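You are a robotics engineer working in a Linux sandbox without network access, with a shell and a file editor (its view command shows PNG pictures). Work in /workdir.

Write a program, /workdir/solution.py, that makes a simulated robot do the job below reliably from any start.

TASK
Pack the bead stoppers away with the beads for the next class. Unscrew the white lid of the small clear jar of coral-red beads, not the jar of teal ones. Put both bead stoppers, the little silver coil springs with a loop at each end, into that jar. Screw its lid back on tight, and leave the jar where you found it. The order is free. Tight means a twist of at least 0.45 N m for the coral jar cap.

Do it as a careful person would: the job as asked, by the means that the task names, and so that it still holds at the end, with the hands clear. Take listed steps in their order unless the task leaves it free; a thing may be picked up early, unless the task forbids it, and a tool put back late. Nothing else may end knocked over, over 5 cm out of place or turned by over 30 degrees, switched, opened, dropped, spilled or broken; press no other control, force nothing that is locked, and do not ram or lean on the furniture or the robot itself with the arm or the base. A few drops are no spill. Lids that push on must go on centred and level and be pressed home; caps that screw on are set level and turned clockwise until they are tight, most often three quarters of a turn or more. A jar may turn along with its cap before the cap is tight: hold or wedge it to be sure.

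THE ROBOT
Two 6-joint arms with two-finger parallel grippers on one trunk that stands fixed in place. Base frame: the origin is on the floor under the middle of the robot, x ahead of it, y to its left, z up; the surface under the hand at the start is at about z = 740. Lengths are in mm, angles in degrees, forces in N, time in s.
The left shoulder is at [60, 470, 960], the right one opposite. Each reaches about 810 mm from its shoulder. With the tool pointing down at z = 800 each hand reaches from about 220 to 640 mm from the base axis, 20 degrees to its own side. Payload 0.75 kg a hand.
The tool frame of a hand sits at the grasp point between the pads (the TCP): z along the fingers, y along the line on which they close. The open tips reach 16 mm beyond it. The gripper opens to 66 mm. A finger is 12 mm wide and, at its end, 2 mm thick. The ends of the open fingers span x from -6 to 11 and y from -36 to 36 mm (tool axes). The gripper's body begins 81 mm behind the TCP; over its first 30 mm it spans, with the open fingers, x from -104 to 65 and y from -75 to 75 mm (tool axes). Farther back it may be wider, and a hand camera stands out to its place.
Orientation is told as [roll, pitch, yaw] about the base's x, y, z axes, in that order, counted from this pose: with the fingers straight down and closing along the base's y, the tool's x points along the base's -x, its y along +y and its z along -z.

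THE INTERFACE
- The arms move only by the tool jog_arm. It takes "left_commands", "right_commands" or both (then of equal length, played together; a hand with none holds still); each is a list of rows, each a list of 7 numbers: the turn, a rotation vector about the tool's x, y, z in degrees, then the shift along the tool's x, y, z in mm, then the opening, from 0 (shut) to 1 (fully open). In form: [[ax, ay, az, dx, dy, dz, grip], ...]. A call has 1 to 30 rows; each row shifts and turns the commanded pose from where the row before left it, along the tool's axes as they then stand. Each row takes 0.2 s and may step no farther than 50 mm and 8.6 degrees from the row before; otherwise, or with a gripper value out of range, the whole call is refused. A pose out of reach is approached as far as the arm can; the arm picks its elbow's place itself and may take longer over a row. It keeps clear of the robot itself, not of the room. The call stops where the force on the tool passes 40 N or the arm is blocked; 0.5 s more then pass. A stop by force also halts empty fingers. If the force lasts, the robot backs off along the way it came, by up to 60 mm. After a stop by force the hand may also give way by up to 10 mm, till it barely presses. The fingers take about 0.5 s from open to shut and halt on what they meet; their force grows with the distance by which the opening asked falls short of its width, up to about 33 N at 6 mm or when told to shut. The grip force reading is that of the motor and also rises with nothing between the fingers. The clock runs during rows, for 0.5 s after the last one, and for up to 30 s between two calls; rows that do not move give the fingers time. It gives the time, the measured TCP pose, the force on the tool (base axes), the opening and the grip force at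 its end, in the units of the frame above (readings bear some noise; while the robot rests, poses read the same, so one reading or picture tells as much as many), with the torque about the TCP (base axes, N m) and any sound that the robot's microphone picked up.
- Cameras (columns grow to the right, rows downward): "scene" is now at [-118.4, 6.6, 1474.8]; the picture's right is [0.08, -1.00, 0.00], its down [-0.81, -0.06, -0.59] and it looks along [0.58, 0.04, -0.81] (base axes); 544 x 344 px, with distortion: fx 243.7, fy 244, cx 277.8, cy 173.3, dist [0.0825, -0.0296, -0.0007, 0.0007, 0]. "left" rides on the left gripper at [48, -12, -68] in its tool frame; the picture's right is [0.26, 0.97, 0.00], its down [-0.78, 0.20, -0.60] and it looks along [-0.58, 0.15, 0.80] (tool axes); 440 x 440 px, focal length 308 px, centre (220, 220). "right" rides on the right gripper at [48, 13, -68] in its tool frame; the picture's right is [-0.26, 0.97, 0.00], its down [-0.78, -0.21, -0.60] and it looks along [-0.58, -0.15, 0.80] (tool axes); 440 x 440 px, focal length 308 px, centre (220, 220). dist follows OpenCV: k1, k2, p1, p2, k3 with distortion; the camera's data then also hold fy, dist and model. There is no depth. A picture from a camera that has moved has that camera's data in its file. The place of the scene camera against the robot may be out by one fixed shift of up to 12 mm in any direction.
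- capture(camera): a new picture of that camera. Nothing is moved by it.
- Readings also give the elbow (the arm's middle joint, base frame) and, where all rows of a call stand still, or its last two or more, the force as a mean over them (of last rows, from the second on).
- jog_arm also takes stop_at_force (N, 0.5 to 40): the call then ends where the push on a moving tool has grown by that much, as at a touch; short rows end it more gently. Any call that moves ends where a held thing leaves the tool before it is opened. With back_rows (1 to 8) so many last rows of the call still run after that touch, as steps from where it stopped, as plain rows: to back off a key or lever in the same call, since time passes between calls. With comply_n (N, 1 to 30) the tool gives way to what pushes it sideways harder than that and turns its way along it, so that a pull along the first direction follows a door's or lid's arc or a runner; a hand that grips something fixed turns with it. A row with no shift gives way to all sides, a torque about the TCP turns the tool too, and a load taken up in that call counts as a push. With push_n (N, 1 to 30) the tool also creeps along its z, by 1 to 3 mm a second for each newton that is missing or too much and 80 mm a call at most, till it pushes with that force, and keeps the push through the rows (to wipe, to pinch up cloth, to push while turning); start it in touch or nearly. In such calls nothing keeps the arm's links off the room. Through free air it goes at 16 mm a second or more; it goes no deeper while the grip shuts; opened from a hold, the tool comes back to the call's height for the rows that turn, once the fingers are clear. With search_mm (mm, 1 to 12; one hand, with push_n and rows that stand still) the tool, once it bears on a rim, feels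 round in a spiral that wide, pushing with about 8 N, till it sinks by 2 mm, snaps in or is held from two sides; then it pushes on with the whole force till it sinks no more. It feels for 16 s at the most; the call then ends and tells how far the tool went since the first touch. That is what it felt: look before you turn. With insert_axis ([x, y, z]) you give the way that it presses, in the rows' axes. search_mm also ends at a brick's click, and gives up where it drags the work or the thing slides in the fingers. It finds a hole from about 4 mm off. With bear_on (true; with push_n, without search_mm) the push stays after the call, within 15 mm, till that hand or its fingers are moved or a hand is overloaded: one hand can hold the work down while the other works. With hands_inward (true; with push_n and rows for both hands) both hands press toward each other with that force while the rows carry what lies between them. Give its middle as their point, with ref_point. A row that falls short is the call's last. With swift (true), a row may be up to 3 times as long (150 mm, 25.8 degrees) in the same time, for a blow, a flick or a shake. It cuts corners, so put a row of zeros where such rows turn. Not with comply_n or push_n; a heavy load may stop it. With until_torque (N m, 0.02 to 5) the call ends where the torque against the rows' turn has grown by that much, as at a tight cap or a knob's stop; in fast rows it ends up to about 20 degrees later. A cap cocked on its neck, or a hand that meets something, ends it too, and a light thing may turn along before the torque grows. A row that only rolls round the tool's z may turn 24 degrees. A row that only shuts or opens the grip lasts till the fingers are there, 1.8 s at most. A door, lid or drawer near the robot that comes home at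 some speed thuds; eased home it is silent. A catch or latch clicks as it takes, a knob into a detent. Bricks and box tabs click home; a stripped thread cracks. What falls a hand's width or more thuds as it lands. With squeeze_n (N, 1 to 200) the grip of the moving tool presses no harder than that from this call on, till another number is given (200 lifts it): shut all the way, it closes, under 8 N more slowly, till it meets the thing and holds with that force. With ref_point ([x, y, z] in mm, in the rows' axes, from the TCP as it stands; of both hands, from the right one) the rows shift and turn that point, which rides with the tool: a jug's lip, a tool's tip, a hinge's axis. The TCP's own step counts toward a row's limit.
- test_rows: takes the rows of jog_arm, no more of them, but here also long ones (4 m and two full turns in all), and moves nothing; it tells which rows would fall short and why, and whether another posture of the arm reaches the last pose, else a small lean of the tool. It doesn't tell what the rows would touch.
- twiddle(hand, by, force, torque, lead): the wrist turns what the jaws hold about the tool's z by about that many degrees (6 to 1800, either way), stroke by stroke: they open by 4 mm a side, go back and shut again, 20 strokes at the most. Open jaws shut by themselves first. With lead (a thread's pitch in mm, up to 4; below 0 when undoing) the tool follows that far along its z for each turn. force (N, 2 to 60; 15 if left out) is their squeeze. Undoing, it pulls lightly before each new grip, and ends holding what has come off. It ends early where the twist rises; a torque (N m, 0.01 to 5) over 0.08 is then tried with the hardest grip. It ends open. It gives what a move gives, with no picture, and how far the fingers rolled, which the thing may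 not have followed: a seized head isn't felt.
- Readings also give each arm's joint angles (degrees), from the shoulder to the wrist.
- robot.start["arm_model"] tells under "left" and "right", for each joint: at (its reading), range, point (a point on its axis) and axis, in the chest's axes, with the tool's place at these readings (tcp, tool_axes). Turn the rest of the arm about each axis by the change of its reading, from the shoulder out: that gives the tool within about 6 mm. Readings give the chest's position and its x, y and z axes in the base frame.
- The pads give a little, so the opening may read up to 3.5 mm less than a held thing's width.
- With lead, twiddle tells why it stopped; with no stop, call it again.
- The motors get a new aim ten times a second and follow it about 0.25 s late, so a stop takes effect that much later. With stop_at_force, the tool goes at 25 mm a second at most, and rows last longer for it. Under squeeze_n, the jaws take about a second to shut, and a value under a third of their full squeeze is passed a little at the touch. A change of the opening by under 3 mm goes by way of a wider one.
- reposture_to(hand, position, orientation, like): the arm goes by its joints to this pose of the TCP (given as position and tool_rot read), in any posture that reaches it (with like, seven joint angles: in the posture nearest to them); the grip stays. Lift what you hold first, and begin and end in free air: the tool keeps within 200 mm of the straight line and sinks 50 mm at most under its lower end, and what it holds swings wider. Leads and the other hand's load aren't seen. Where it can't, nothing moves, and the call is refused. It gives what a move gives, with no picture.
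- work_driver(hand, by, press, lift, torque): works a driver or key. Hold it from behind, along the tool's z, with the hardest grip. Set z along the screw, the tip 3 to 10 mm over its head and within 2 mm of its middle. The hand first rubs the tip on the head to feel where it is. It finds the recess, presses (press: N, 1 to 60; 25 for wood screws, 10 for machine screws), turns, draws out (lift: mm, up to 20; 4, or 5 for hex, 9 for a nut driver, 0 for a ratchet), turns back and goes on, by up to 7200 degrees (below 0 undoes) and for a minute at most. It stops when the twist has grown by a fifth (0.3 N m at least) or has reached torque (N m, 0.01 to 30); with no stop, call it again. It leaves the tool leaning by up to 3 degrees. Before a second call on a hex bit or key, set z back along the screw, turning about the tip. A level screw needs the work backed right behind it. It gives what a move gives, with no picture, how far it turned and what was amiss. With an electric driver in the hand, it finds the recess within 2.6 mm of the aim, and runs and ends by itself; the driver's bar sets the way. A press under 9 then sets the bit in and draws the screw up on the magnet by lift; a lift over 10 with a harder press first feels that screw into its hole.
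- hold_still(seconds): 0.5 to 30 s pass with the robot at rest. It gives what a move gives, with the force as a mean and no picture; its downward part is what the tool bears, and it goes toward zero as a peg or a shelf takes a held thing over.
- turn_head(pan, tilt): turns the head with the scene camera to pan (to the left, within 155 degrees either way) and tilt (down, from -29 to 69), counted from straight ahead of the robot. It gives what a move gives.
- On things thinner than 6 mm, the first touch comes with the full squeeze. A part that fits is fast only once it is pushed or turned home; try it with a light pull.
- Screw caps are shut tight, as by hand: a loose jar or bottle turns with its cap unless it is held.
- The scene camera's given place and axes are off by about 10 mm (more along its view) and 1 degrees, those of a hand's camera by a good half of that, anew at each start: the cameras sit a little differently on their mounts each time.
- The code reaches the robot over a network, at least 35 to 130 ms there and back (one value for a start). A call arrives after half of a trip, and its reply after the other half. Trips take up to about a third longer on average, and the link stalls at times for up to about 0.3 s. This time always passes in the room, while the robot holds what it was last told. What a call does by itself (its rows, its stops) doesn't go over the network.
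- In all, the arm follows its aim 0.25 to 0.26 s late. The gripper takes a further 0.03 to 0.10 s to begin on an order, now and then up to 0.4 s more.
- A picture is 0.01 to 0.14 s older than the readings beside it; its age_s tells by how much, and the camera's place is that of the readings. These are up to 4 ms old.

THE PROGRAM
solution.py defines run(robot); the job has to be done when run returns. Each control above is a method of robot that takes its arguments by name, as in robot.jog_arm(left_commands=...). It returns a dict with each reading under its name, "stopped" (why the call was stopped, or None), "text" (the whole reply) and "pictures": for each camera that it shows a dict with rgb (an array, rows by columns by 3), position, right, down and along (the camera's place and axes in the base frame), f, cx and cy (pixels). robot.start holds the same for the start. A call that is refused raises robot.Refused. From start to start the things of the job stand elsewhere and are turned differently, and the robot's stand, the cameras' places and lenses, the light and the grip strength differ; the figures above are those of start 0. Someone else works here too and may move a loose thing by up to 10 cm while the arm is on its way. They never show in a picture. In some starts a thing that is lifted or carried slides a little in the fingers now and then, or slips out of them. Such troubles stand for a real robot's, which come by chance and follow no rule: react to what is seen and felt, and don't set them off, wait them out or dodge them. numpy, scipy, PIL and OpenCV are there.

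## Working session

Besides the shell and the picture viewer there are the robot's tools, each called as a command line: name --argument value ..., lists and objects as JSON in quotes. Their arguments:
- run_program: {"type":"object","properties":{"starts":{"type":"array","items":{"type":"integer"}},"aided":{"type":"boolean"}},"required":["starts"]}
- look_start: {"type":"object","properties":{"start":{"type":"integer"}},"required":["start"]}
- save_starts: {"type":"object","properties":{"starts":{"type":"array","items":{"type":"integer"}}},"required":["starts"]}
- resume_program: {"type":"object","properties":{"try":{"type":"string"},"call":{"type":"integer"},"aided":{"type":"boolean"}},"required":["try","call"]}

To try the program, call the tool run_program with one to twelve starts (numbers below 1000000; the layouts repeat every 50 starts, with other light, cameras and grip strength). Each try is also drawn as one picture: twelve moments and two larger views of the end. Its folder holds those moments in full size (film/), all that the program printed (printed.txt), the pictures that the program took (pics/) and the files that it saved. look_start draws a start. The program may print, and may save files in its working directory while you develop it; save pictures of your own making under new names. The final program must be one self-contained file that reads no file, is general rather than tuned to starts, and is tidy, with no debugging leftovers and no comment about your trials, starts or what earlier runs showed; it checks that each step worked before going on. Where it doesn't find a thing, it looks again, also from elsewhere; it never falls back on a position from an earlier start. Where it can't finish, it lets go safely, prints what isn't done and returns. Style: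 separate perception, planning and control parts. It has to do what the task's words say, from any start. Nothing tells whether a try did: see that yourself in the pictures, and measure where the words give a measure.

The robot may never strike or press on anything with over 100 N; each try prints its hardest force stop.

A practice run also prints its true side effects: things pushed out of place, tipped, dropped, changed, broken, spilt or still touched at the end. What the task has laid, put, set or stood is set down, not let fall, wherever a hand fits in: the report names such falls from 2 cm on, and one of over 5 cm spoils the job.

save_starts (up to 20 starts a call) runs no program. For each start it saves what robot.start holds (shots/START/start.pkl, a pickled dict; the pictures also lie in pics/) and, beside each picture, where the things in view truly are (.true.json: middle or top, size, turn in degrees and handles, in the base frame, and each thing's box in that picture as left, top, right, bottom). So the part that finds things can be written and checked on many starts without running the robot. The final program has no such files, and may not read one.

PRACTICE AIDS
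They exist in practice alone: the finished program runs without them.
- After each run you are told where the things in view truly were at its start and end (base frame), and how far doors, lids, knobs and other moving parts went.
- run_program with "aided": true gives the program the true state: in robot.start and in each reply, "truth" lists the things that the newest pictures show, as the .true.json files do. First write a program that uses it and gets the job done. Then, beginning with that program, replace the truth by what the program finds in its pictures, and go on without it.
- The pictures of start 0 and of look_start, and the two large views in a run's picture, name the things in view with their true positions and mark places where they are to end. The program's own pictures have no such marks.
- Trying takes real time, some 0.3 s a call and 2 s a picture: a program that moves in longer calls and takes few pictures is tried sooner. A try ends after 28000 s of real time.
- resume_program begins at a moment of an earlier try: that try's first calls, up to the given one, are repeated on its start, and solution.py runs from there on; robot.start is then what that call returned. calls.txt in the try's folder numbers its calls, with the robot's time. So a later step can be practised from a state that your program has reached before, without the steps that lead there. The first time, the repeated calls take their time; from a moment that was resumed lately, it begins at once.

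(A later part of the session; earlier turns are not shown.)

run_program --starts '[14,16,22,23]' --aided true

```text
start 14: the program ran to its end; ended at 329 s after 189 calls; force stops 0; side effects: none; picture: runs/017_start14/film.png
truly, at the start (base frame, mm): coral bead jar middle [450.0, -200.0, 836.0], turned -90.0 degrees; spring bead stopper middle [407.0, -23.0, 745.0], turned -98.0 degrees; spring bead stopper middle [529.0, 54.0, 745.0], turned 67.0 degrees; coral jar cap middle [450.0, -200.0, 869.0], turned -90.0 degrees; acrylic block middle [450.0, -200.0, 770.0], turned -90.0 degrees; silver band ring middle [600.0, 0.0, 742.0], turned -90.0 degrees
truly, at the end (base frame, mm): coral bead jar middle [450.0, -199.0, 836.0], turned -87.0 degrees; spring bead stopper middle [441.0, -202.0, 833.0], turned 109.0 degrees; spring bead stopper middle [452.0, -194.0, 831.0], turned -104.0 degrees; coral jar cap middle [450.0, -199.0, 869.0], turned -17.0 degrees; acrylic block middle [450.0, -200.0, 770.0], turned -90.0 degrees; silver signet ring middle [600.0, -40.0, 744.0], turned -90.0 degrees; silver band ring middle [600.0, 0.0, 742.0], turned -90.0 degrees; oval resin pendant middle [630.0, -220.0, 742.0], turned -90.0 degrees; round resin pendant middle [630.0, -160.0, 742.0], turned -90.0 degrees; tool drawer middle [504.0, 42.0, 637.0], slid to 0.0 (shut 0.0, open 340.0); silver bangle middle [670.0, -20.0, 743.0], turned -90.0 degrees; repair dish middle [640.0, 110.0, 752.0], turned -90.0 degrees; hand mirror middle [685.0, -365.0, 746.0], turned 0.0 degrees; cleaner start key middle [764.0, 44.0, 783.0], slid to -0.0 (shut 0.0, open 2.0); lamp timer key middle [860.0, -210.0, 826.0], slid to -0.0 (shut 0.0, open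 2.0); packing drawer middle [504.0, -487.0, 637.0], slid to 0.0 (shut 0.0, open 340.0)
truly, parts that move: tool drawer slides from 0 (shut) to 340 (open) mm: 0 at the start, 0 to 0 on the way, 0 at the end; cleaner start key slides from 0 (shut) to 2 (open) mm: -0 at the start, -0 to -0 on the way, -0 at the end; packing drawer slides from 0 (shut) to 340 (open) mm: 0 at the start, 0 to 0 on the way, 0 at the end; lamp timer key slides from 0 (shut) to 2 (open) mm: -0 at the start, -0 to -0 on the way, -0 at the end; lamp tray slides from 0 (shut) to 100 (open) mm: 0 at the start, 0 to 0 on the way, 0 at the end; bead scale tare button slides from 0 (shut) to 2 (open) mm: -0 at the start, -0 to -0 on the way, -0 at the end; turntable key slides from 0 (shut) to 2 (open) mm: -0 at the start, -0 to -0 on the way, -0 at the end
Both stoppers are in the jar and its lid is tight.

start 16: the program ran to its end; ended at 371 s after 238 calls; force stops 0; side effects: none; picture: runs/017_start16/film.png
truly, at the start (base frame, mm): coral bead jar middle [450.0, -200.0, 836.0], turned -90.0 degrees; spring bead stopper middle [453.0, 12.0, 745.0], turned -72.0 degrees; spring bead stopper middle [504.0, 85.0, 745.0], turned -5.0 degrees; coral jar cap middle [450.0, -200.0, 869.0], turned -90.0 degrees; acrylic block middle [450.0, -200.0, 770.0], turned -90.0 degrees
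truly, at the end (base frame, mm): coral bead jar middle [451.0, -200.0, 836.0], turned -89.0 degrees; spring bead stopper middle [458.0, -201.0, 839.0], turned -95.0 degrees; spring bead stopper middle [446.0, -199.0, 829.0], turned 159.0 degrees; coral jar cap middle [451.0, -200.0, 869.0], turned -20.0 degrees; acrylic block middle [450.0, -200.0, 770.0], turned -90.0 degrees; silver signet ring middle [600.0, -40.0, 744.0], turned -90.0 degrees; oval resin pendant middle [630.0, -220.0, 742.0], turned -90.0 degrees; round resin pendant middle [630.0, -160.0, 742.0], turned -90.0 degrees; silver band ring middle [600.0, 0.0, 742.0], turned -90.0 degrees; tool drawer middle [504.0, 42.0, 637.0], slid to 0.0 (shut 0.0, open 340.0); silver bangle middle [670.0, -20.0, 743.0], turned -90.0 degrees; repair dish middle [640.0, 110.0, 752.0], turned -90.0 degrees; hand mirror middle [685.0, -365.0, 746.0], turned 0.0 degrees; cleaner start key middle [764.0, 44.0, 783.0], slid to -0.0 (shut 0.0, open 2.0); lamp timer key middle [860.0, -210.0, 826.0], slid to -0.0 (shut 0.0, open 2.0); packing drawer middle [504.0, -487.0, 637.0], slid to 0.0 (shut 0.0, open 340.0)
truly, parts that move: tool drawer slides from 0 (shut) to 340 (open) mm: 0 at the start, 0 to 0 on the way, 0 at the end; cleaner start key slides from 0 (shut) to 2 (open) mm: -0 at the start, -0 to -0 on the way, -0 at the end; packing drawer slides from 0 (shut) to 340 (open) mm: 0 at the start, 0 to 0 on the way, 0 at the end; lamp timer key slides from 0 (shut) to 2 (open) mm: -0 at the start, -0 to -0 on the way, -0 at the end; lamp tray slides from 0 (shut) to 100 (open) mm: 0 at the start, 0 to 0 on the way, 0 at the end; turntable key slides from 0 (shut) to 2 (open) mm: -0 at the start, -0 to -0 on the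 way, -0 at the end
Both stoppers are in the jar and its lid is tight.

start 22: the program ran to its end; ended at 299 s after 184 calls; force stops 0; side effects: none; picture: runs/017_start22/film.png
truly, at the start (base frame, mm): coral bead jar middle [400.0, -150.0, 836.0], turned -90.0 degrees; spring bead stopper middle [307.0, 143.0, 745.0], turned -41.0 degrees; spring bead stopper middle [426.0, 81.0, 745.0], turned 135.0 degrees; coral jar cap middle [400.0, -150.0, 869.0], turned -90.0 degrees; acrylic block middle [400.0, -150.0, 770.0], turned -90.0 degrees; silver band ring middle [550.0, 50.0, 742.0], turned -90.0 degrees; silver signet ring middle [550.0, 10.0, 744.0], turned -90.0 degrees; repair dish middle [590.0, 160.0, 752.0], turned -90.0 degrees
truly, at the end (base frame, mm): coral bead jar middle [400.0, -152.0, 836.0], turned -89.0 degrees; spring bead stopper middle [387.0, -159.0, 834.0], turned -68.0 degrees; spring bead stopper middle [399.0, -156.0, 833.0], turned 103.0 degrees; coral jar cap middle [400.0, -152.0, 869.0], turned -26.0 degrees; acrylic block middle [400.0, -150.0, 770.0], turned -90.0 degrees; oval resin pendant middle [580.0, -170.0, 742.0], turned -90.0 degrees; round resin pendant middle [580.0, -110.0, 742.0], turned -90.0 degrees; tool drawer middle [454.0, 92.0, 637.0], slid to 0.0 (shut 0.0, open 340.0); silver bangle middle [620.0, 30.0, 743.0], turned -90.0 degrees; repair dish middle [590.0, 160.0, 752.0], turned -90.0 degrees; hand mirror middle [635.0, -315.0, 746.0], turned 0.0 degrees; packing drawer middle [454.0, -437.0, 637.0], slid to 0.0 (shut 0.0, open 340.0); bead dish middle [565.0, 310.0, 757.0], turned -90.0 degrees
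truly, parts that move: tool drawer slides from 0 (shut) to 340 (open) mm: 0 at the start, 0 to 0 on the way, 0 at the end; cleaner start key slides from 0 (shut) to 2 (open) mm: -0 at the start, -0 to -0 on the way, -0 at the end; bead scale tare button slides from 0 (shut) to 2 (open) mm: -0 at the start, -0 to -0 on the way, -0 at the end; packing drawer slides from 0 (shut) to 340 (open) mm: 0 at the start, 0 to 0 on the way, 0 at the end; lamp timer key slides from 0 (shut) to 2 (open) mm: -0 at the start, -0 to -0 on the way, -0 at the end; lamp tray slides from 0 (shut) to 100 (open) mm: 0 at the start, 0 to 0 on the way, 0 at the end; 10 dollar key slides from 0 (shut) to 2 (open) mm: -0 at the start, -0 to -0 on the way, -0 at the end; 25 dollar key slides from 0 (shut) to 2 (open) mm: -0 at the start, -0 to -0 on the way, -0 at the end
Both stoppers are in the jar and its lid is tight.

start 23: the program ran to its end; ended at 260 s after 160 calls; force stops 0; side effects: none; picture: runs/017_start23/film.png
truly, at the start (base frame, mm): coral bead jar middle [400.0, -150.0, 836.0], turned -90.0 degrees; spring bead stopper middle [361.0, 126.0, 745.0], turned 63.0 degrees; spring bead stopper middle [418.0, 75.0, 745.0], turned -116.0 degrees; coral jar cap middle [400.0, -150.0, 869.0], turned -90.0 degrees; acrylic block middle [400.0, -150.0, 770.0], turned -90.0 degrees; oval resin pendant middle [580.0, -170.0, 742.0], turned -90.0 degrees; round resin pendant middle [580.0, -110.0, 742.0], turned -90.0 degrees; silver band ring middle [550.0, 50.0, 742.0], turned -90.0 degrees; silver signet ring middle [550.0, 10.0, 744.0], turned -90.0 degrees; repair dish middle [590.0, 160.0, 752.0], turned -90.0 degrees
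truly, at the end (base frame, mm): coral bead jar middle [401.0, -151.0, 836.0], turned -90.0 degrees; spring bead stopper middle [405.0, -153.0, 835.0], turned 123.0 degrees; spring bead stopper middle [389.0, -159.0, 833.0], turned -68.0 degrees; coral jar cap middle [401.0, -151.0, 869.0], turned -25.0 degrees; acrylic block middle [400.0, -150.0, 770.0], turned -90.0 degrees; oval resin pendant middle [580.0, -170.0, 742.0], turned -90.0 degrees; round resin pendant middle [580.0, -110.0, 742.0], turned -90.0 degrees; tool drawer middle [454.0, 92.0, 637.0], slid to 0.0 (shut 0.0, open 340.0); silver bangle middle [620.0, 30.0, 743.0], turned -90.0 degrees; repair dish middle [590.0, 160.0, 752.0], turned -90.0 degrees; hand mirror middle [635.0, -315.0, 746.0], turned 0.0 degrees; packing drawer middle [454.0, -437.0, 637.0], slid to 0.0 (shut 0.0, open 340.0); bead dish middle [565.0, 310.0, 757.0], turned -90.0 degrees
truly, parts that move: packing drawer slides from 0 (shut) to 340 (open) mm: 0 at the start, 0 to 0 on the way, 0 at the end; tool drawer slides from 0 (shut) to 340 (open) mm: 0 at the start, 0 to 0 on the way, 0 at the end; cleaner start key slides from 0 (shut) to 2 (open) mm: -0 at the start, -0 to -0 on the way, -0 at the end; bead scale tare button slides from 0 (shut) to 2 (open) mm: -0 at the start, -0 to -0 on the way, -0 at the end; lamp timer key slides from 0 (shut) to 2 (open) mm: -0 at the start, -0 to -0 on the way, -0 at the end; lamp tray slides from 0 (shut) to 100 (open) mm: 0 at the start, 0 to 0 on the way, 0 at the end; turntable plate turns from 0 (shut) to 360 (open) degrees: -0 at the start, -0 to -0 on the way, -0 at the end; turntable key slides from 0 (shut) to 2 (open) mm: -0 at the start, -0 to -0 on the way, -0 at the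 end
Both stoppers are in the jar and its lid is tight.
```

```bash
cd /workdir && ls && cat build.sh && wc -l src/* && cat src/10_head.py
```

```text
__pycache__
build.sh
dev
lay.py
pics
runs
shots
solution.py
src
src_v1
src_v2
start0
#!/bin/sh
cd /workdir; cat src/10_head.py src/20_perception.py src/25_stoppers.py src/30_planning.py src/40_control.py "$@" > solution.py; python3 -m py_compile solution.py && wc -l solution.py
  163 src/10_head.py
  316 src/20_perception.py
  113 src/25_stoppers.py
  146 src/30_planning.py
  231 src/40_control.py
  615 src/50_task.py
 1584 total
"""Put the two bead stoppers into the jar of coral beads and screw its lid back on.

The left hand holds the jar from the side while the right hand turns the lid from above. The right hand keeps the lid
while the left one fetches the stoppers. Lengths are in mm, angles in degrees.
"""
import itertools

import cv2
import numpy as np
from scipy.ndimage import map_coordinates
from scipy.optimize import least_squares
from scipy.spatial import cKDTree
from scipy.spatial.transform import Rotation

# The things of the job
TABLE_Z = 740.0
LID_RADIUS, LID_HEIGHT, LID_BEVEL = 28.5, 11.4, 0.6
JAR_RADIUS, JAR_HEIGHT, MOUTH_RADIUS = 28.0, 72.0, 22.5
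RIM_OVER_LID = 2.5                      # heights on the jar count from the middle of the closed lid
BEADS_RADIUS, BEADS_UNDER_LID = 24.5, 53.0
BLOCK_SIZE = 60.0                       # the cube on which the jar stands
LID_Z = TABLE_Z + BLOCK_SIZE + JAR_HEIGHT - RIM_OVER_LID
COIL_LENGTH, COIL_RADIUS = 13.5, 4.7
LOOP_ALONG, LOOP_ACROSS, LOOP_RADII = 12.15, 3.3, (5.45, 7.6)

# The gripper, in its tool frame
FULL_OPENING = 66.0
TIP_Z = 16.0
TIP_NEAR_X, TIP_FAR_X, TIP_THICKNESS = 7.5, -2.25, 2.25
NEAR_SLOPE, FAR_SLOPE, OUTER_SLOPE, INNER_SLOPE = 0.214, 0.342, 0.407, 0.091
PAD_X = (TIP_NEAR_X + TIP_FAR_X) / 2

UP = np.array([0.0, 0.0, 1.0])
FINGERS_DOWN = np.diag([-1.0, 1.0, -1.0])


class Failure(Exception):
    """A step of the job could not be done."""


# ---------------------------------------------------------------------------------------------------------------------
# Geometry
# ---------------------------------------------------------------------------------------------------------------------

def unit(v):
    return v / np.linalg.norm(v, axis=-1, keepdims=True)


def turn(rotation_vector):
    return Rotation.from_rotvec(rotation_vector, degrees=True).as_matrix()


def turn_vector(matrix):
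    return Rotation.from_matrix(matrix).as_rotvec(degrees=True)


def attitude(roll, pitch, yaw):
    return Rotation.from_euler("xyz", [roll, pitch, yaw], degrees=True).as_matrix() @ FINGERS_DOWN


def angle_between(a, b):
    return np.degrees(np.arctan2(np.linalg.norm(np.cross(a, b)), np.dot(a, b)))


def turn_onto(a, b):
    """The smallest rotation that takes direction a to direction b."""
    normal = np.cross(a, b)
    return turn(normal / (np.linalg.norm(normal) + 1e-12) * angle_between(a, b))


def bearing(v):
    return np.degrees(np.arctan2(v[1], v[0]))


def wrapped(angle, period=360.0):
    return (angle + period / 2) % period - period / 2


class Pose:
    """A place p and axes R (as columns)."""

    def __init__(self, p, R):
        self.p, self.R = np.array(p, float), np.array(R, float)

    def __matmul__(self, other):
        return Pose(self.outward(other.p), self.R @ other.R)

    def inverse(self):
        return Pose(-self.R.T @ self.p, self.R.T)

    def outward(self, points):
        return np.asarray(points, float) @ self.R.T + self.p

    def inward(self, points):
        return (np.asarray(points, float) - self.p) @ self.R

    def shifted(self, shift):
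        return Pose(self.p + shift, self.R)

    def advanced(self, distance):
        return self.shifted(self.R[:, 2] * distance)

    def rolled(self, angle):
        return Pose(self.p, self.R @ turn(UP * angle))

    @classmethod
    def placing(cls, local_point, target, R):
        """The pose with axes R that has its local_point at target."""
        return cls(target - R @ np.asarray(local_point, float), R)


class Kinematics:
    """Forward and inverse kinematics of one arm, from the robot's own description."""

    TURN_WEIGHT = 3.0                   # mm that count as much as one degree
    FOREARM_WEIGHT = np.array([0, 0, 0, 0.2, 0, 0])     # keeps the forearm from whirling when the wrist is straight

    def __init__(self, start, side):
        model = start["arm_model"][side]
        chest = Pose(start["chest position"], np.array(start["chest axes"]).T)
        self.moving = [i for i, (low, high) in enumerate(model["range"]) if high > low]
        self.zero = np.array(model["at"])[self.moving]
        self.limits = np.array(model["range"])[self.moving]
        self.points = chest.outward(np.array(model["point"])[self.moving])
        self.axes = unit(np.array(model["axis"])[self.moving] @ chest.R.T)
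        self.tool = chest @ Pose(model["tcp"], turn(turn_vector(np.array(model["tool_axes"]).T)))
        self.shoulder, elbow, wrist = self.points[[1, 2, 4]]
        self.arm_length = np.linalg.norm(elbow - self.shoulder) + np.linalg.norm(wrist - elbow)
        self.hand_length = np.linalg.norm(self.tool.p - wrist)

    def forward(self, joints):
        return self._pose_and_jacobian(joints)[0]

    def _pose_and_jacobian(self, joints):
        link, points, axes = Pose(np.zeros(3), np.eye(3)), [], []
        for point, axis, R in zip(self.points, self.axes, turn(self.axes * (joints - self.zero)[:, None])):
            points.append(link.outward(point))
            axes.append(link.R @ axis)
            link = link @ Pose(point - R @ point, R)
        pose, axes = link @ self.tool, np.array(axes)
        return pose, np.vstack([np.radians(np.cross(axes, pose.p - np.array(points))).T, self.TURN_WEIGHT * axes.T])

    def inverse(self, target, seed):
        """The joint angles for target that are nearest to seed."""
        joints = np.array(seed, float)
        for _ in range(80):
            pose, jacobian = self._pose_and_jacobian(joints)
            error = np.r_[target.p - pose.p, self.TURN_WEIGHT * turn_vector(target.R @ pose.R.T)]
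            step = np.linalg.solve(jacobian.T @ jacobian + np.diag(self.FOREARM_WEIGHT ** 2 + 0.05),
                                   jacobian.T @ error - self.FOREARM_WEIGHT ** 2 * joints)
            joints += step * min(1.0, 12 / (np.abs(step).max() + 1e-9))
            if np.abs(step).max() < 0.003:
                break
        return joints

    def posture(self, target):
        """The joint angles for target with the elbow up and the forearm unrolled."""
        waist = self.zero[0] + self.axes[0][2] * wrapped(
            bearing(target.p - self.shoulder) - bearing(self.points[4] - self.shoulder))
        seeds = ([waist, 35, 90, 0, wrist, roll] for wrist, roll in itertools.product((60, -50), (0, 110, -110)))
        found = [self.inverse(target, seed) for seed in seeds]
        found = [np.r_[q[:3], wrapped(q[3:])] for q in found]
        return min(found, key=lambda q: abs(q[3]) + 20 * np.linalg.norm(self.forward(q).p - target.p) + 500 * (q[2] < 12))
```

```bash
cd /workdir && cat src/50_task.py
```

```text
# ---------------------------------------------------------------------------------------------------------------------
# The job
# ---------------------------------------------------------------------------------------------------------------------

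STOPPER_COUNT = 2
THREAD_PITCH, THREAD_TURN = 3.5, 255.0
SEATED_HEIGHT = 3.5                     # of a lid that rests on the neck, over its place when closed
TIGHT_TORQUE, TORQUE_MARGIN = 0.45, 0.15


class LostSight(Failure):
    """A thing is not where it was last seen."""


class Mark:
    """The middle of the closed lid as an arm finds it in one posture, with the hand's lean there."""

    def __init__(self, arm, centre):
        self.arm, self.centre, self.lean = arm, centre, arm.lean

    def recall(self, drift=0.0):
        self.arm.lean = self.lean
        return self.centre + drift


def see_lid(arm, guess, spread):
    """The lid near the guess; if it doesn't show, the hand backs off a little and looks again."""
    lid = find_lid(arm.look(), guess, spread)
    if lid is None:
        lid = find_lid(arm.look(), guess, spread + 15, tilt_spread=8)
    if lid is None and not arm.holding:
        arm.move(arm.pose.advanced(-15), step=8)
        lid = find_lid(arm.look(), guess, spread + 15)
    if lid is None:
        raise LostSight(f"the {arm.side} camera doesn't find the lid")
    return lid


def count_near(point, places):
    return sum(np.linalg.norm(point - place) < 30 for place in places)


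def attempt(step, undo, times=3):
    """Run step; where it loses sight of something, undo it and start it afresh."""
    for times_left in reversed(range(times)):
        try:
            return step()
        except LostSight:
            undo()
            if not times_left:
                raise


class Jar:
    """Finding, holding, opening and closing the jar."""

    def __init__(self, rig, left, right):
        self.rig, self.left, self.right = rig, left, right
        self.front = self.side = self.mouth = self.top = None       # marks for the four postures at the jar
        self.front_pose = self.release_pitch = None                 # the left hand's stand-off, and its slant at the mouth
        self.seat = None                                            # the closed lid, in the holding left hand's frame
        self.home = None                                            # where the right hand first found the lid
        self.drift = np.zeros(3)                                    # how far the jar has moved since it was marked
        self.lid_state = "untouched"

    @property
    def centre(self):
        return self.top.centre + self.drift

    # --- Finding it --------------------------------------------------------------------------------------------------

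    def guesses(self):
        """Places where the lid may be: where it was, then from the head's camera, then from a sweep of the left hand."""
        def within_reach(view):
            places = [place + UP * BEADS_UNDER_LID for place, _ in coral_patches(view, LID_Z - BEADS_UNDER_LID)]
            return [place for place in places if np.linalg.norm(place - left.kinematics.shoulder) < 850 and
                    np.linalg.norm(place - right.kinematics.shoulder) < 700]

        left, right = self.left, self.right
        if self.home is not None:
            yield self.home
        yield from within_reach(self.rig.scene_view())
        for pan in (-20, 10):
            self.rig.call("turn_head", pan=pan, tilt=55)
            yield from within_reach(self.rig.scene_view())
        for point in plan_survey((330, 470), (-200, 0, 200), LID_Z, left.pose.p):
            right.stand_aside(point)
            view = left.look_at(point, 300)
            yield from within_reach(view) if view else []

    def find(self):
        """Find the white lid over the coral beads with the left camera."""
        for guess in self.guesses():
            self.right.stand_aside(guess)
            view = self.left.look_at(guess - UP * 20, 230)
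            beads = view and locate_beads(view, guess - UP * BEADS_UNDER_LID, 150)
            lid = beads is not None and find_lid(view, Lid(beads + UP * BEADS_UNDER_LID), 35)
            if lid:
                return self.left.level_by(lid)
        raise Failure("the jar of coral beads wasn't found")

    def mark_mouth(self, centre):
        """While the lid is on and easy to see, note where the jar is for the postures that will fill it."""
        left = self.left
        self.front_pose = plan_view(left.kinematics, left.mount, centre - UP * 30, 200)
        if self.front_pose is None:
            raise Failure("the jar is out of the left hand's reach")
        left.swing(self.front_pose)
        left.settle(self.front_pose, 3)
        view = left.look()
        beads = locate_beads(view, centre - UP * BEADS_UNDER_LID, 50)
        if beads is None:
            raise LostSight("the left camera doesn't find the jar")
        lid = Lid(beads + UP * BEADS_UNDER_LID)
        self.front, self.drift = Mark(left, lid.centre), np.zeros(3)
        self.release_pitch = plan_release_pitch(left.kinematics, lid.centre)
        for place, spread in [(FAR_IN_SIGHT, 30)] + [(NEAR_IN_SIGHT, 12)] * 3:
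            left.swing(Pose.placing(place, lid.centre, left.lean @ facing(left.kinematics, lid.centre, self.release_pitch)))
            expected, lid = lid, left.level_by(see_lid(left, lid, spread))
            if place == NEAR_IN_SIGHT and np.linalg.norm(lid.centre - expected.centre) < 5:
                self.mouth = Mark(left, lid.centre)
                left.swing(self.front_pose)
                return
        raise LostSight("the views of the lid disagree")

    def inspect(self):
        """See from the front where the open jar stands now; gives that view and where the beads are in it."""
        left = self.left
        expected = self.front.recall(self.drift) - UP * BEADS_UNDER_LID
        for _ in range(3):
            pose = self.front_pose.shifted(self.drift)
            left.swing(pose)
            left.settle(pose, 2.5)
            view = left.look()
            beads = locate_beads(view, expected, 130)
            if beads is not None:
                surprise = np.linalg.norm(beads - expected)
                self.drift, expected = self.drift + beads - expected, beads
                if surprise < 8:
                    return view, beads
        raise Failure("the open jar is no longer in sight")

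    # --- The left hand on the jar ------------------------------------------------------------------------------------

    def go_beside(self, centre):
        """Bring the left hand level with the jar, short of it; gives the lid as seen from there."""
        left = self.left
        grip = plan_jar_grip(left.kinematics, centre)
        left.swing(grip.advanced(-115).shifted(UP * 25))
        left.settle(grip.advanced(-80), 4)
        guess = nearest_beads(left.look(), centre - UP * BEADS_UNDER_LID) + UP * BEADS_UNDER_LID
        if np.linalg.norm(guess - centre) > 100:
            raise LostSight("the jar isn't in front of the left hand")
        left.settle(plan_jar_grip(left.kinematics, guess).advanced(-75), 8)
        return left.level_by(see_lid(left, Lid(guess), 25))

    def hold_closed(self, centre):
        left = self.left
        lid = self.go_beside(centre)
        for back, within in ((24, 2.0), (0, 1.5)):
            left.settle(plan_jar_grip(left.kinematics, lid.centre).advanced(-back), within, step=12)
            lid = left.level_by(see_lid(left, lid, 7))
        self.clasp(lid.centre)
        self.seat = see_lid(left, lid, 5).seen_from(left.pose)
        self.side = Mark(left, left.pose.outward(self.seat.centre))

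    def hold_open(self):
        left = self.left
        self.inspect()
        centre = self.side.recall(self.drift)
        grip = plan_jar_grip(left.kinematics, centre)
        left.swing(grip.advanced(-115).shifted(UP * 25))
        for back, within in ((65, 4.0), (24, 1.5)):
            left.settle(grip.advanced(-back), within)
        self.clasp(centre)
        self.seat = Lid(left.pose.inward(centre) * [1, 0, 1] + self.seat.centre * [0, 1, 0], self.seat.axis)

    def clasp(self, centre):
        left = self.left
        grip = plan_jar_grip(left.kinematics, centre)
        left.settle(grip, 1.3, step=8)
        if np.linalg.norm(left.pose.p - grip.p) > 5:
            raise LostSight("the left hand doesn't get round the jar")
        left.set_grip(0)
        if abs(left.opening - 2 * JAR_RADIUS) > 7:
            raise LostSight("the left hand missed the jar")

    def unclasp(self):
        """If the left hand is beside the jar, open it and draw it back."""
        left = self.left
        held = left.pose
        if held.p[2] < LID_Z and held.R[2, 2] > -0.4:
            left.set_grip(FULL_OPENING)
            left.move(held.advanced(-65), step=12)
            left.move(held.advanced(-115).shifted(UP * 50))

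    # --- The right hand on the lid -----------------------------------------------------------------------------------

    def grip_lid(self, lid, roll):
        """Take the lid from above, with the wrist at that roll."""
        right = self.right
        if np.linalg.norm(right.pose.p - lid.centre) > 60:
            right.swing(Pose(lid.centre + UP * 70, facing(right.kinematics, lid.centre, 90)))
            lid = right.level_by(see_lid(right, lid, 35))
        right.roll(roll - right.joints[5], pace=20)
        for back, within, spread in ((24, 2.0, 10), (0, 1.2, 6)):
            right.settle(plan_lid_grip(right.pose, lid).advanced(-back), within, step=10)
            lid = see_lid(right, lid, spread)
        right.settle(plan_lid_grip(right.pose, lid), 1.2)
        right.set_grip(0)
        if abs(right.opening - 2 * LID_RADIUS) > 5:
            raise LostSight("the right hand missed the lid")
        return lid

    def let_go_of_lid(self, height):
        self.right.set_grip(FULL_OPENING)
        self.right.move(self.right.pose.advanced(-height), step=8)

    def regrip_lid(self, roll):
        lid = self.lid_in_hand().carried_by(self.right.pose)
        self.let_go_of_lid(20)
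        attempt(lambda: self.grip_lid(lid, roll), undo=lambda: self.let_go_of_lid(20))

    def lid_in_hand(self):
        """The held lid in the right hand's frame."""
        right = self.right
        if not right.holding:
            raise Failure("the lid has slipped out of the right hand")
        lid = find_lid(right.look(), LID_IN_HAND.carried_by(right.pose), 12, tilt_spread=10)
        return lid.seen_from(right.pose) if lid else LID_IN_HAND

    def lid_over_seat(self, height):
        """The place at that height over the closed lid's, and the lid as the left camera sees it (or None)."""
        seat = self.seat.carried_by(self.left.pose)
        goal = Lid(seat.centre + seat.axis * height, seat.axis)
        for spread, tilt_spread in ((12, 3), (22, 7)):
            lid = find_lid(self.left.look(), goal, spread, tilt_spread, least_support=0.68)
            if lid:
                break
        return goal, lid

    def lid_lies_at(self, height, within):
        goal, lid = self.lid_over_seat(height)
        return lid is not None and abs(lid.centre[2] - goal.centre[2]) < within and angle_between(lid.axis, goal.axis) < 4

    def shift(self, shift):
        """Set the closed jar, which the right hand holds by its lid, down a little to one side."""
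        right = self.right
        start = right.pose
        right.settle(start.shifted(UP * 5), 2, step=3)
        right.settle(start.shifted(UP * 5 + shift), 1.5, step=5)
        right.move(start.shifted(shift - UP * 2), step=2, pressing=True)

    # --- Opening -----------------------------------------------------------------------------------------------------

    def open(self):
        attempt(self.take_hold, undo=self.let_go)
        self.unscrew()
        self.right.move(self.right.pose.shifted(UP * 20), step=10)
        self.right.stand_aside(self.centre)
        self.unclasp()

    def take_hold(self):
        """Get the jar into the left hand and its lid into the right one; shift it first if it is too far for that."""
        left, right = self.left, self.right
        lid = self.find()
        from_above, from_side = Mark(left, lid.centre), Mark(left, self.go_beside(lid.centre).centre)
        shift = plan_jar_shift(left.kinematics, from_side.centre, left.lean)
        left.move(left.pose.advanced(-40).shifted(UP * 25))
        if shift.any():
            found = self.grip_lid(lid, 0).centre
            self.home = found if self.home is None else self.home
            self.shift(shift)
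            self.let_go_of_lid(60)
            right.stand_aside(lid.centre)
        self.mark_mouth(from_above.recall(shift))
        self.hold_closed(from_side.recall(shift))
        self.top = Mark(right, self.grip_lid(Lid(from_above.centre + shift), ROLL_RANGE).centre)
        self.home = self.top.centre if self.home is None else self.home

    def unscrew(self):
        right = self.right
        self.lid_state = "loose"
        for _ in range(3):
            right.roll(-ROLL_RANGE - right.joints[5], THREAD_PITCH)
            turned = right.pose
            right.move(turned.advanced(-11), step=3)
            goal, lid = self.lid_over_seat(13)
            if lid and lid.centre[2] > goal.centre[2] - 6:
                self.lid_state = "off"
                return
            right.move(turned, step=3, pressing=True)
            self.regrip_lid(ROLL_RANGE)
        raise Failure("the lid doesn't come off")

    # --- Closing -----------------------------------------------------------------------------------------------------

    def close(self):
        attempt(self.hold_open, undo=self.unclasp)
        for _ in range(3):
            self.seat_lid()
            if self.screw_on():
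                self.put_home()
                return
            self.unscrew()
        raise Failure("the lid doesn't go on straight")

    def seat_lid(self):
        """Bring the lid over the jar, line it up by the left camera and set it on the neck."""
        right = self.right
        centre = self.top.recall(self.drift)
        if np.linalg.norm(right.pose.p - centre) > 60:
            over = Pose(centre + UP * 35, facing(right.kinematics, centre, 90))
            right.swing_joints(np.r_[right.kinematics.posture(right.as_read(over))[:5], -ROLL_RANGE])
        in_hand = self.lid_in_hand()
        right.settle(plan_lid_grip(right.pose, Lid(centre + UP * 15), in_hand), 2, step=8)
        for _ in range(4):
            if self.lower_lid(self.line_up_lid(in_hand)):
                break
            right.move(right.pose.shifted(UP * 8), step=3)
        else:
            raise Failure("the lid doesn't sit on the neck")
        self.lid_state = "loose"
        in_hand = self.lid_in_hand()
        if np.linalg.norm(in_hand.centre[:2]) > 2.5 or angle_between(in_hand.axis, LID_IN_HAND.axis) > 4:
            right.roll(20, THREAD_PITCH)
            self.regrip_lid(-ROLL_RANGE)

    def line_up_lid(self, in_hand):
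        """Bring the lid level and 11 mm over its closed place; gives the shift that is still missing."""
        right = self.right
        for tries_left in reversed(range(5)):
            goal, lid = self.lid_over_seat(11)
            if lid is None:
                raise Failure("the left camera doesn't find the lid over the jar")
            miss = goal.centre - lid.centre
            if not tries_left or np.linalg.norm(miss[:2]) < 0.9 and angle_between(lid.axis, goal.axis) < 1.5:
                return miss
            target = Lid(right.pose.outward(in_hand.centre) + miss, goal.axis)
            right.settle(plan_lid_grip(right.pose, target, Lid(in_hand.centre, right.pose.R.T @ lid.axis)), 0.9, step=5)

    def lower_lid(self, miss):
        """Lower the lined-up lid, feeling round if it lands on the rim; tells whether it sits on the neck."""
        right = self.right
        right.move(right.pose.shifted(miss - UP * 11), step=2, pressing=True)
        if self.lid_lies_at(SEATED_HEIGHT, 2.0):
            return True
        right.feel_round(3.0, push=7.0)
        return self.lid_lies_at(SEATED_HEIGHT, 2.0)

    def screw_on(self):
        """Turn the lid clockwise until it is tight; tells whether it went down straight."""
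        right = self.right
        turned, drag = 0.0, 0.2
        while turned < 2.5 * THREAD_TURN:
            if right.joints[5] > ROLL_RANGE - 25:
                self.regrip_lid(-ROLL_RANGE)
            start = right.joints[5]
            room, free = ROLL_RANGE - 15 - start, THREAD_TURN - 50 - turned
            if free > 10:
                stopped = right.roll(min(room, free), THREAD_PITCH, until_torque=0.35)
                drag = drag if stopped else np.clip(right.twist, 0.08, 0.3)
            else:
                stopped = right.roll(room, THREAD_PITCH, pace=3, until_torque=0.25)
            torque = self.tighten(drag) if stopped else 0.0
            if torque > 0.25:
                if not self.lid_lies_at(0, 2.0):
                    return False
                if torque > TIGHT_TORQUE:
                    self.lid_state = "tight"
                    return True
                self.lid_state, turned = "shut, but not tight", turned + THREAD_TURN / 2
            turned += max(right.joints[5] - start, 10)
        return self.lid_state != "loose"

    def tighten(self, drag):
        """Wind the wrist up in small steps; gives the greatest torque beyond its own drag."""
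        right = self.right
        start, peak = right.joints[5], 0.0
        for _ in range(25):
            right.roll(0.7)
            peak = max(peak, right.twist - drag)
            if peak > TIGHT_TORQUE + TORQUE_MARGIN or right.joints[5] > start + 9:
                break
        return peak

    def put_home(self):
        """Let go of the closed jar, and set it back if it has strayed from where it was found."""
        right = self.right
        self.let_go_of_lid(25)
        self.unclasp()
        for _ in range(3):
            lid = see_lid(right, Lid(LID_IN_HAND.carried_by(right.pose.advanced(25)).centre), 12)
            self.drift = lid.centre - self.top.centre
            if np.linalg.norm((self.home - lid.centre)[:2]) < 5:
                break
            self.shift((self.home - self.grip_lid(lid, 0).centre) * [1, 1, 0])
            self.let_go_of_lid(25)
        self.let_go()

    def let_go(self):
        """Take both hands away from the jar."""
        if self.right.pose.p[2] < LID_Z + 50:
            self.let_go_of_lid(60)
        self.unclasp()


class Picker:
    """One hand's work on the table: finding stoppers, picking them up and laying things down."""

    FAINT, CLEAR = 0.055, 0.075         # scores of a stopper from afar

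    def __init__(self, arm, other_arm, jar, survey_xs, survey_ys):
        self.arm, self.other_arm, self.jar = arm, other_arm, jar
        self.survey_xs, self.survey_ys = np.array(survey_xs), np.array(survey_ys)
        self.hints, self.examined, self.given_up = [], [], []

    def look_at(self, point):
        self.other_arm.stand_aside(point)
        return self.arm.look_at(point, 270)

    def note(self, view, centre, half_width):
        """Keep what may be stoppers on the table as hints; gives the clear ones that are still worth a try."""
        found = find_stoppers(view, np.r_[centre[:2], TABLE_Z + COIL_RADIUS], half_width, self.FAINT)
        found = [stopper for stopper in found if not count_near(stopper.centre, self.given_up)]
        for stopper in found:
            if not count_near(stopper.centre, self.hints + (self.examined if stopper.score < self.CLEAR else [])):
                self.hints.append(stopper.centre)
        return [stopper for stopper in found if stopper.score > self.CLEAR]

    def fetch(self):
        """Look at the hinted places, then all round the jar, and pick up the first stopper that can be had; gives its
        outline in the tool frame, or None."""
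        jar = self.jar.centre
        survey = plan_survey(jar[0] + self.survey_xs, jar[1] + self.survey_ys, TABLE_Z, self.arm.pose.p)
        self.examined, misses = [], []
        for _ in range(25):
            if not self.hints and not survey:
                break
            point = (self.hints or survey).pop(0)
            self.examined.append(point)
            view = self.look_at(point)
            for stopper in self.note(view, point, 160)[:1] if view else []:
                self.hints = [hint for hint in self.hints if not count_near(hint, [stopper.centre])]
                load = self.pick(stopper)
                if load is not None:
                    return load
                misses.append(stopper.centre)
                (self.hints if count_near(stopper.centre, misses) < 3 else self.given_up).insert(0, stopper.centre)
        return None

    def pick(self, stopper):
        """Pinch the stopper by its coil and lift it; gives its outline in the tool frame, or None."""
        arm = self.arm
        axes = plan_pick(arm.kinematics, stopper, self.jar.centre)
        if axes is None:
            return None
        self.other_arm.stand_aside(stopper.centre)
        arm.swing(at_travel_height(stand_off(pick_pose(stopper, axes), 60)))
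        pose = self.home_in(stopper, axes)
        load = None if pose is None else self.pinch(*pose)
        arm.rise()
        if load is None or not arm.holding:
            arm.set_grip(FULL_OPENING)
            return None
        return load

    def home_in(self, stopper, axes):
        """Come down to the stopper, picture by picture; gives it and the pose for the pinch, or None if it is gone."""
        arm = self.arm
        for distance, within, spread in ((60, 4.0, 35), (26, 2.0, 10), (HOVER, 1.5, 6)):
            arm.settle(stand_off(pick_pose(stopper, axes), distance), within, step=max(12, distance / 3), tries=4)
            heading, stopper = stopper.heading, track_stopper(arm.look(), stopper, spread)
            if stopper is None or abs(wrapped(stopper.heading - heading, 180)) > 35:
                return None
            axes = turn(UP * wrapped(stopper.heading - heading, 180)) @ axes
            if arm.opening > PICK_OPENING + 5:
                arm.set_grip(PICK_OPENING)
        return stopper, pick_pose(stopper, axes)

    def pinch(self, stopper, pose):
        """Set the fingertips on the table and close them; gives the stopper's outline in the tool frame, or None."""
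        arm = self.arm
        arm.settle(stand_off(pose, HOVER), 1.4, step=8, tries=4)
        arm.move(pose, step=4, pressing=True)
        arm.touch_down()
        arm.set_grip(0)
        if not arm.holding or arm.opening > 18:
            arm.set_grip(PICK_OPENING)
            return None
        load = Pose(np.r_[arm.pose.p[:2], pose.p[2]], arm.pose.R).inward(stopper_points(stopper))
        return load - [0, load[:24, 1].mean(), 0]

    def lay_down(self, toward):
        """Lay what the hand holds on bare table beside the jar, on the side toward that point; gives the place."""
        arm, jar = self.arm, self.jar.centre
        place = np.r_[jar[:2] + 170 * unit((toward - jar)[:2]), TABLE_Z + COIL_RADIUS]
        arm.rise()
        view = self.look_at(place)
        spot = view and Stopper(find_bare_spot(view, place, 40), bearing(place - arm.kinematics.shoulder), 1.0)
        axes = spot and plan_pick(arm.kinematics, spot, jar)
        if axes is None:
            raise Failure(f"the {arm.side} hand finds no place for what it holds")
        pose = pick_pose(spot, axes)
        arm.swing(at_travel_height(pose))
        arm.settle(pose.shifted(UP * 28), 4)
        arm.move(pose.shifted(UP * 16), step=4, pressing=True)
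        arm.touch_down(rows=9)
        arm.set_grip(arm.opening + 16)
        arm.rise()
        arm.set_grip(FULL_OPENING)
        return spot.centre


class Job:
    """The whole job: the left hand packs, and the right one passes over what the left one can't pick up."""

    def __init__(self, robot):
        rig = Rig(robot)
        self.left, self.right = Arm(rig, "left"), Arm(rig, "right")
        self.jar = Jar(rig, self.left, self.right)
        self.packer = Picker(self.left, self.right, self.jar, (-70, 80), (360, 200, 40, -120))
        self.helper = Picker(self.right, self.left, self.jar, (-60, 100), (100, -60, -220))
        self.packed = 0

    def do(self):
        self.left.calibrate_camera()
        self.right.calibrate_camera()
        self.packer.note(self.left.look(), np.array([400.0, 100.0]), 220)
        for rounds_left in reversed(range(3)):
            self.jar.open()
            more_in_reach = self.pack()
            self.jar.close()
            if self.packed == STOPPER_COUNT or not rounds_left or not (more_in_reach or self.pass_over()):
                return

    def pack(self):
        """Put stoppers into the open jar; tells whether it had to stop with some still within the left hand's reach."""
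        metal = metal_area(*self.jar.inspect())
        for _ in range(4 * STOPPER_COUNT):
            load = self.packer.fetch()
            if load is None:
                return False
            if not self.put_in(load):
                self.packer.hints.insert(0, self.packer.lay_down(self.left.kinematics.shoulder))
                return True
            before, metal = metal, metal_area(*self.jar.inspect())
            self.packed += metal > before + 25
            if self.packed == STOPPER_COUNT:
                return False
        return True

    def put_in(self, load):
        """Lower the stopper into the jar's mouth and let it go; tells whether it has left the fingers."""
        arm, jar = self.left, self.jar
        jar.inspect()
        opening = max(arm.opening + 7, 20.0)
        mouth = jar.mouth.recall(jar.drift) + UP * RIM_OVER_LID
        pose = plan_release(mouth, arm.lean @ facing(arm.kinematics, mouth, jar.release_pitch), load, opening)
        if arm.holding and reaches(arm.kinematics, arm.as_read(pose), stretch=0.985):
            arm.swing(pose.shifted(UP * 32))
            if arm.settle(pose.shifted(UP * 18), 2.0, step=8, tries=4):
                arm.settle(pose, 2.5, step=5, tries=4)
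            if np.linalg.norm((arm.pose.p - pose.p) * [1, 1, 0.4]) < 6:
                arm.set_grip(opening)
            arm.move(Pose([*arm.pose.p[:2], pose.p[2] + 35], arm.pose.R), step=8)
        if arm.holding:
            return False
        arm.set_grip(FULL_OPENING)
        return True

    def pass_over(self):
        """With the jar closed, lay a stopper where the left hand can have it; tells whether there was one."""
        self.left.swing_joints(self.left.rest_joints)
        self.helper.hints, self.helper.given_up = self.packer.given_up, []
        for _ in range(3):
            if self.helper.fetch() is None:
                return False
            place = self.helper.lay_down(self.left.kinematics.shoulder)
            view = self.helper.look_at(place)
            if view and any(np.linalg.norm(found.centre - place) < 60 for found in self.helper.note(view, place, 160)):
                self.packer.hints, self.packer.given_up = [place], []
                return True
        return False

    def wind_down(self):
        """Put down whatever is held and take the hands clear."""
        self.jar.unclasp()
        if self.left.holding:
            self.packer.lay_down(self.left.kinematics.shoulder)
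        self.left.rise()
        if self.right.holding and (self.jar.lid_state == "off" or self.right.opening < LID_RADIUS):
            self.left.swing_joints(self.left.rest_joints)
            self.helper.lay_down(self.right.kinematics.shoulder)
        self.jar.let_go()

    def undone(self):
        """What is left of the job, in words."""
        things = [] if self.jar.lid_state == "tight" else [f"the lid is {self.jar.lid_state}"]
        if self.packed < STOPPER_COUNT:
            things.append(f"{STOPPER_COUNT - self.packed} of {STOPPER_COUNT} stoppers were not seen to go into the jar")
        return things


def run(robot):
    job = Job(robot)
    for step in (job.do, job.wind_down):
        try:
            step()
        except (Failure, robot.Refused) as trouble:
            print(f"Stopped: {trouble}.")
    undone = job.undone()
    print(f"Not done: {'; '.join(undone)}." if undone else "Both stoppers are in the jar and its lid is tight.")
```

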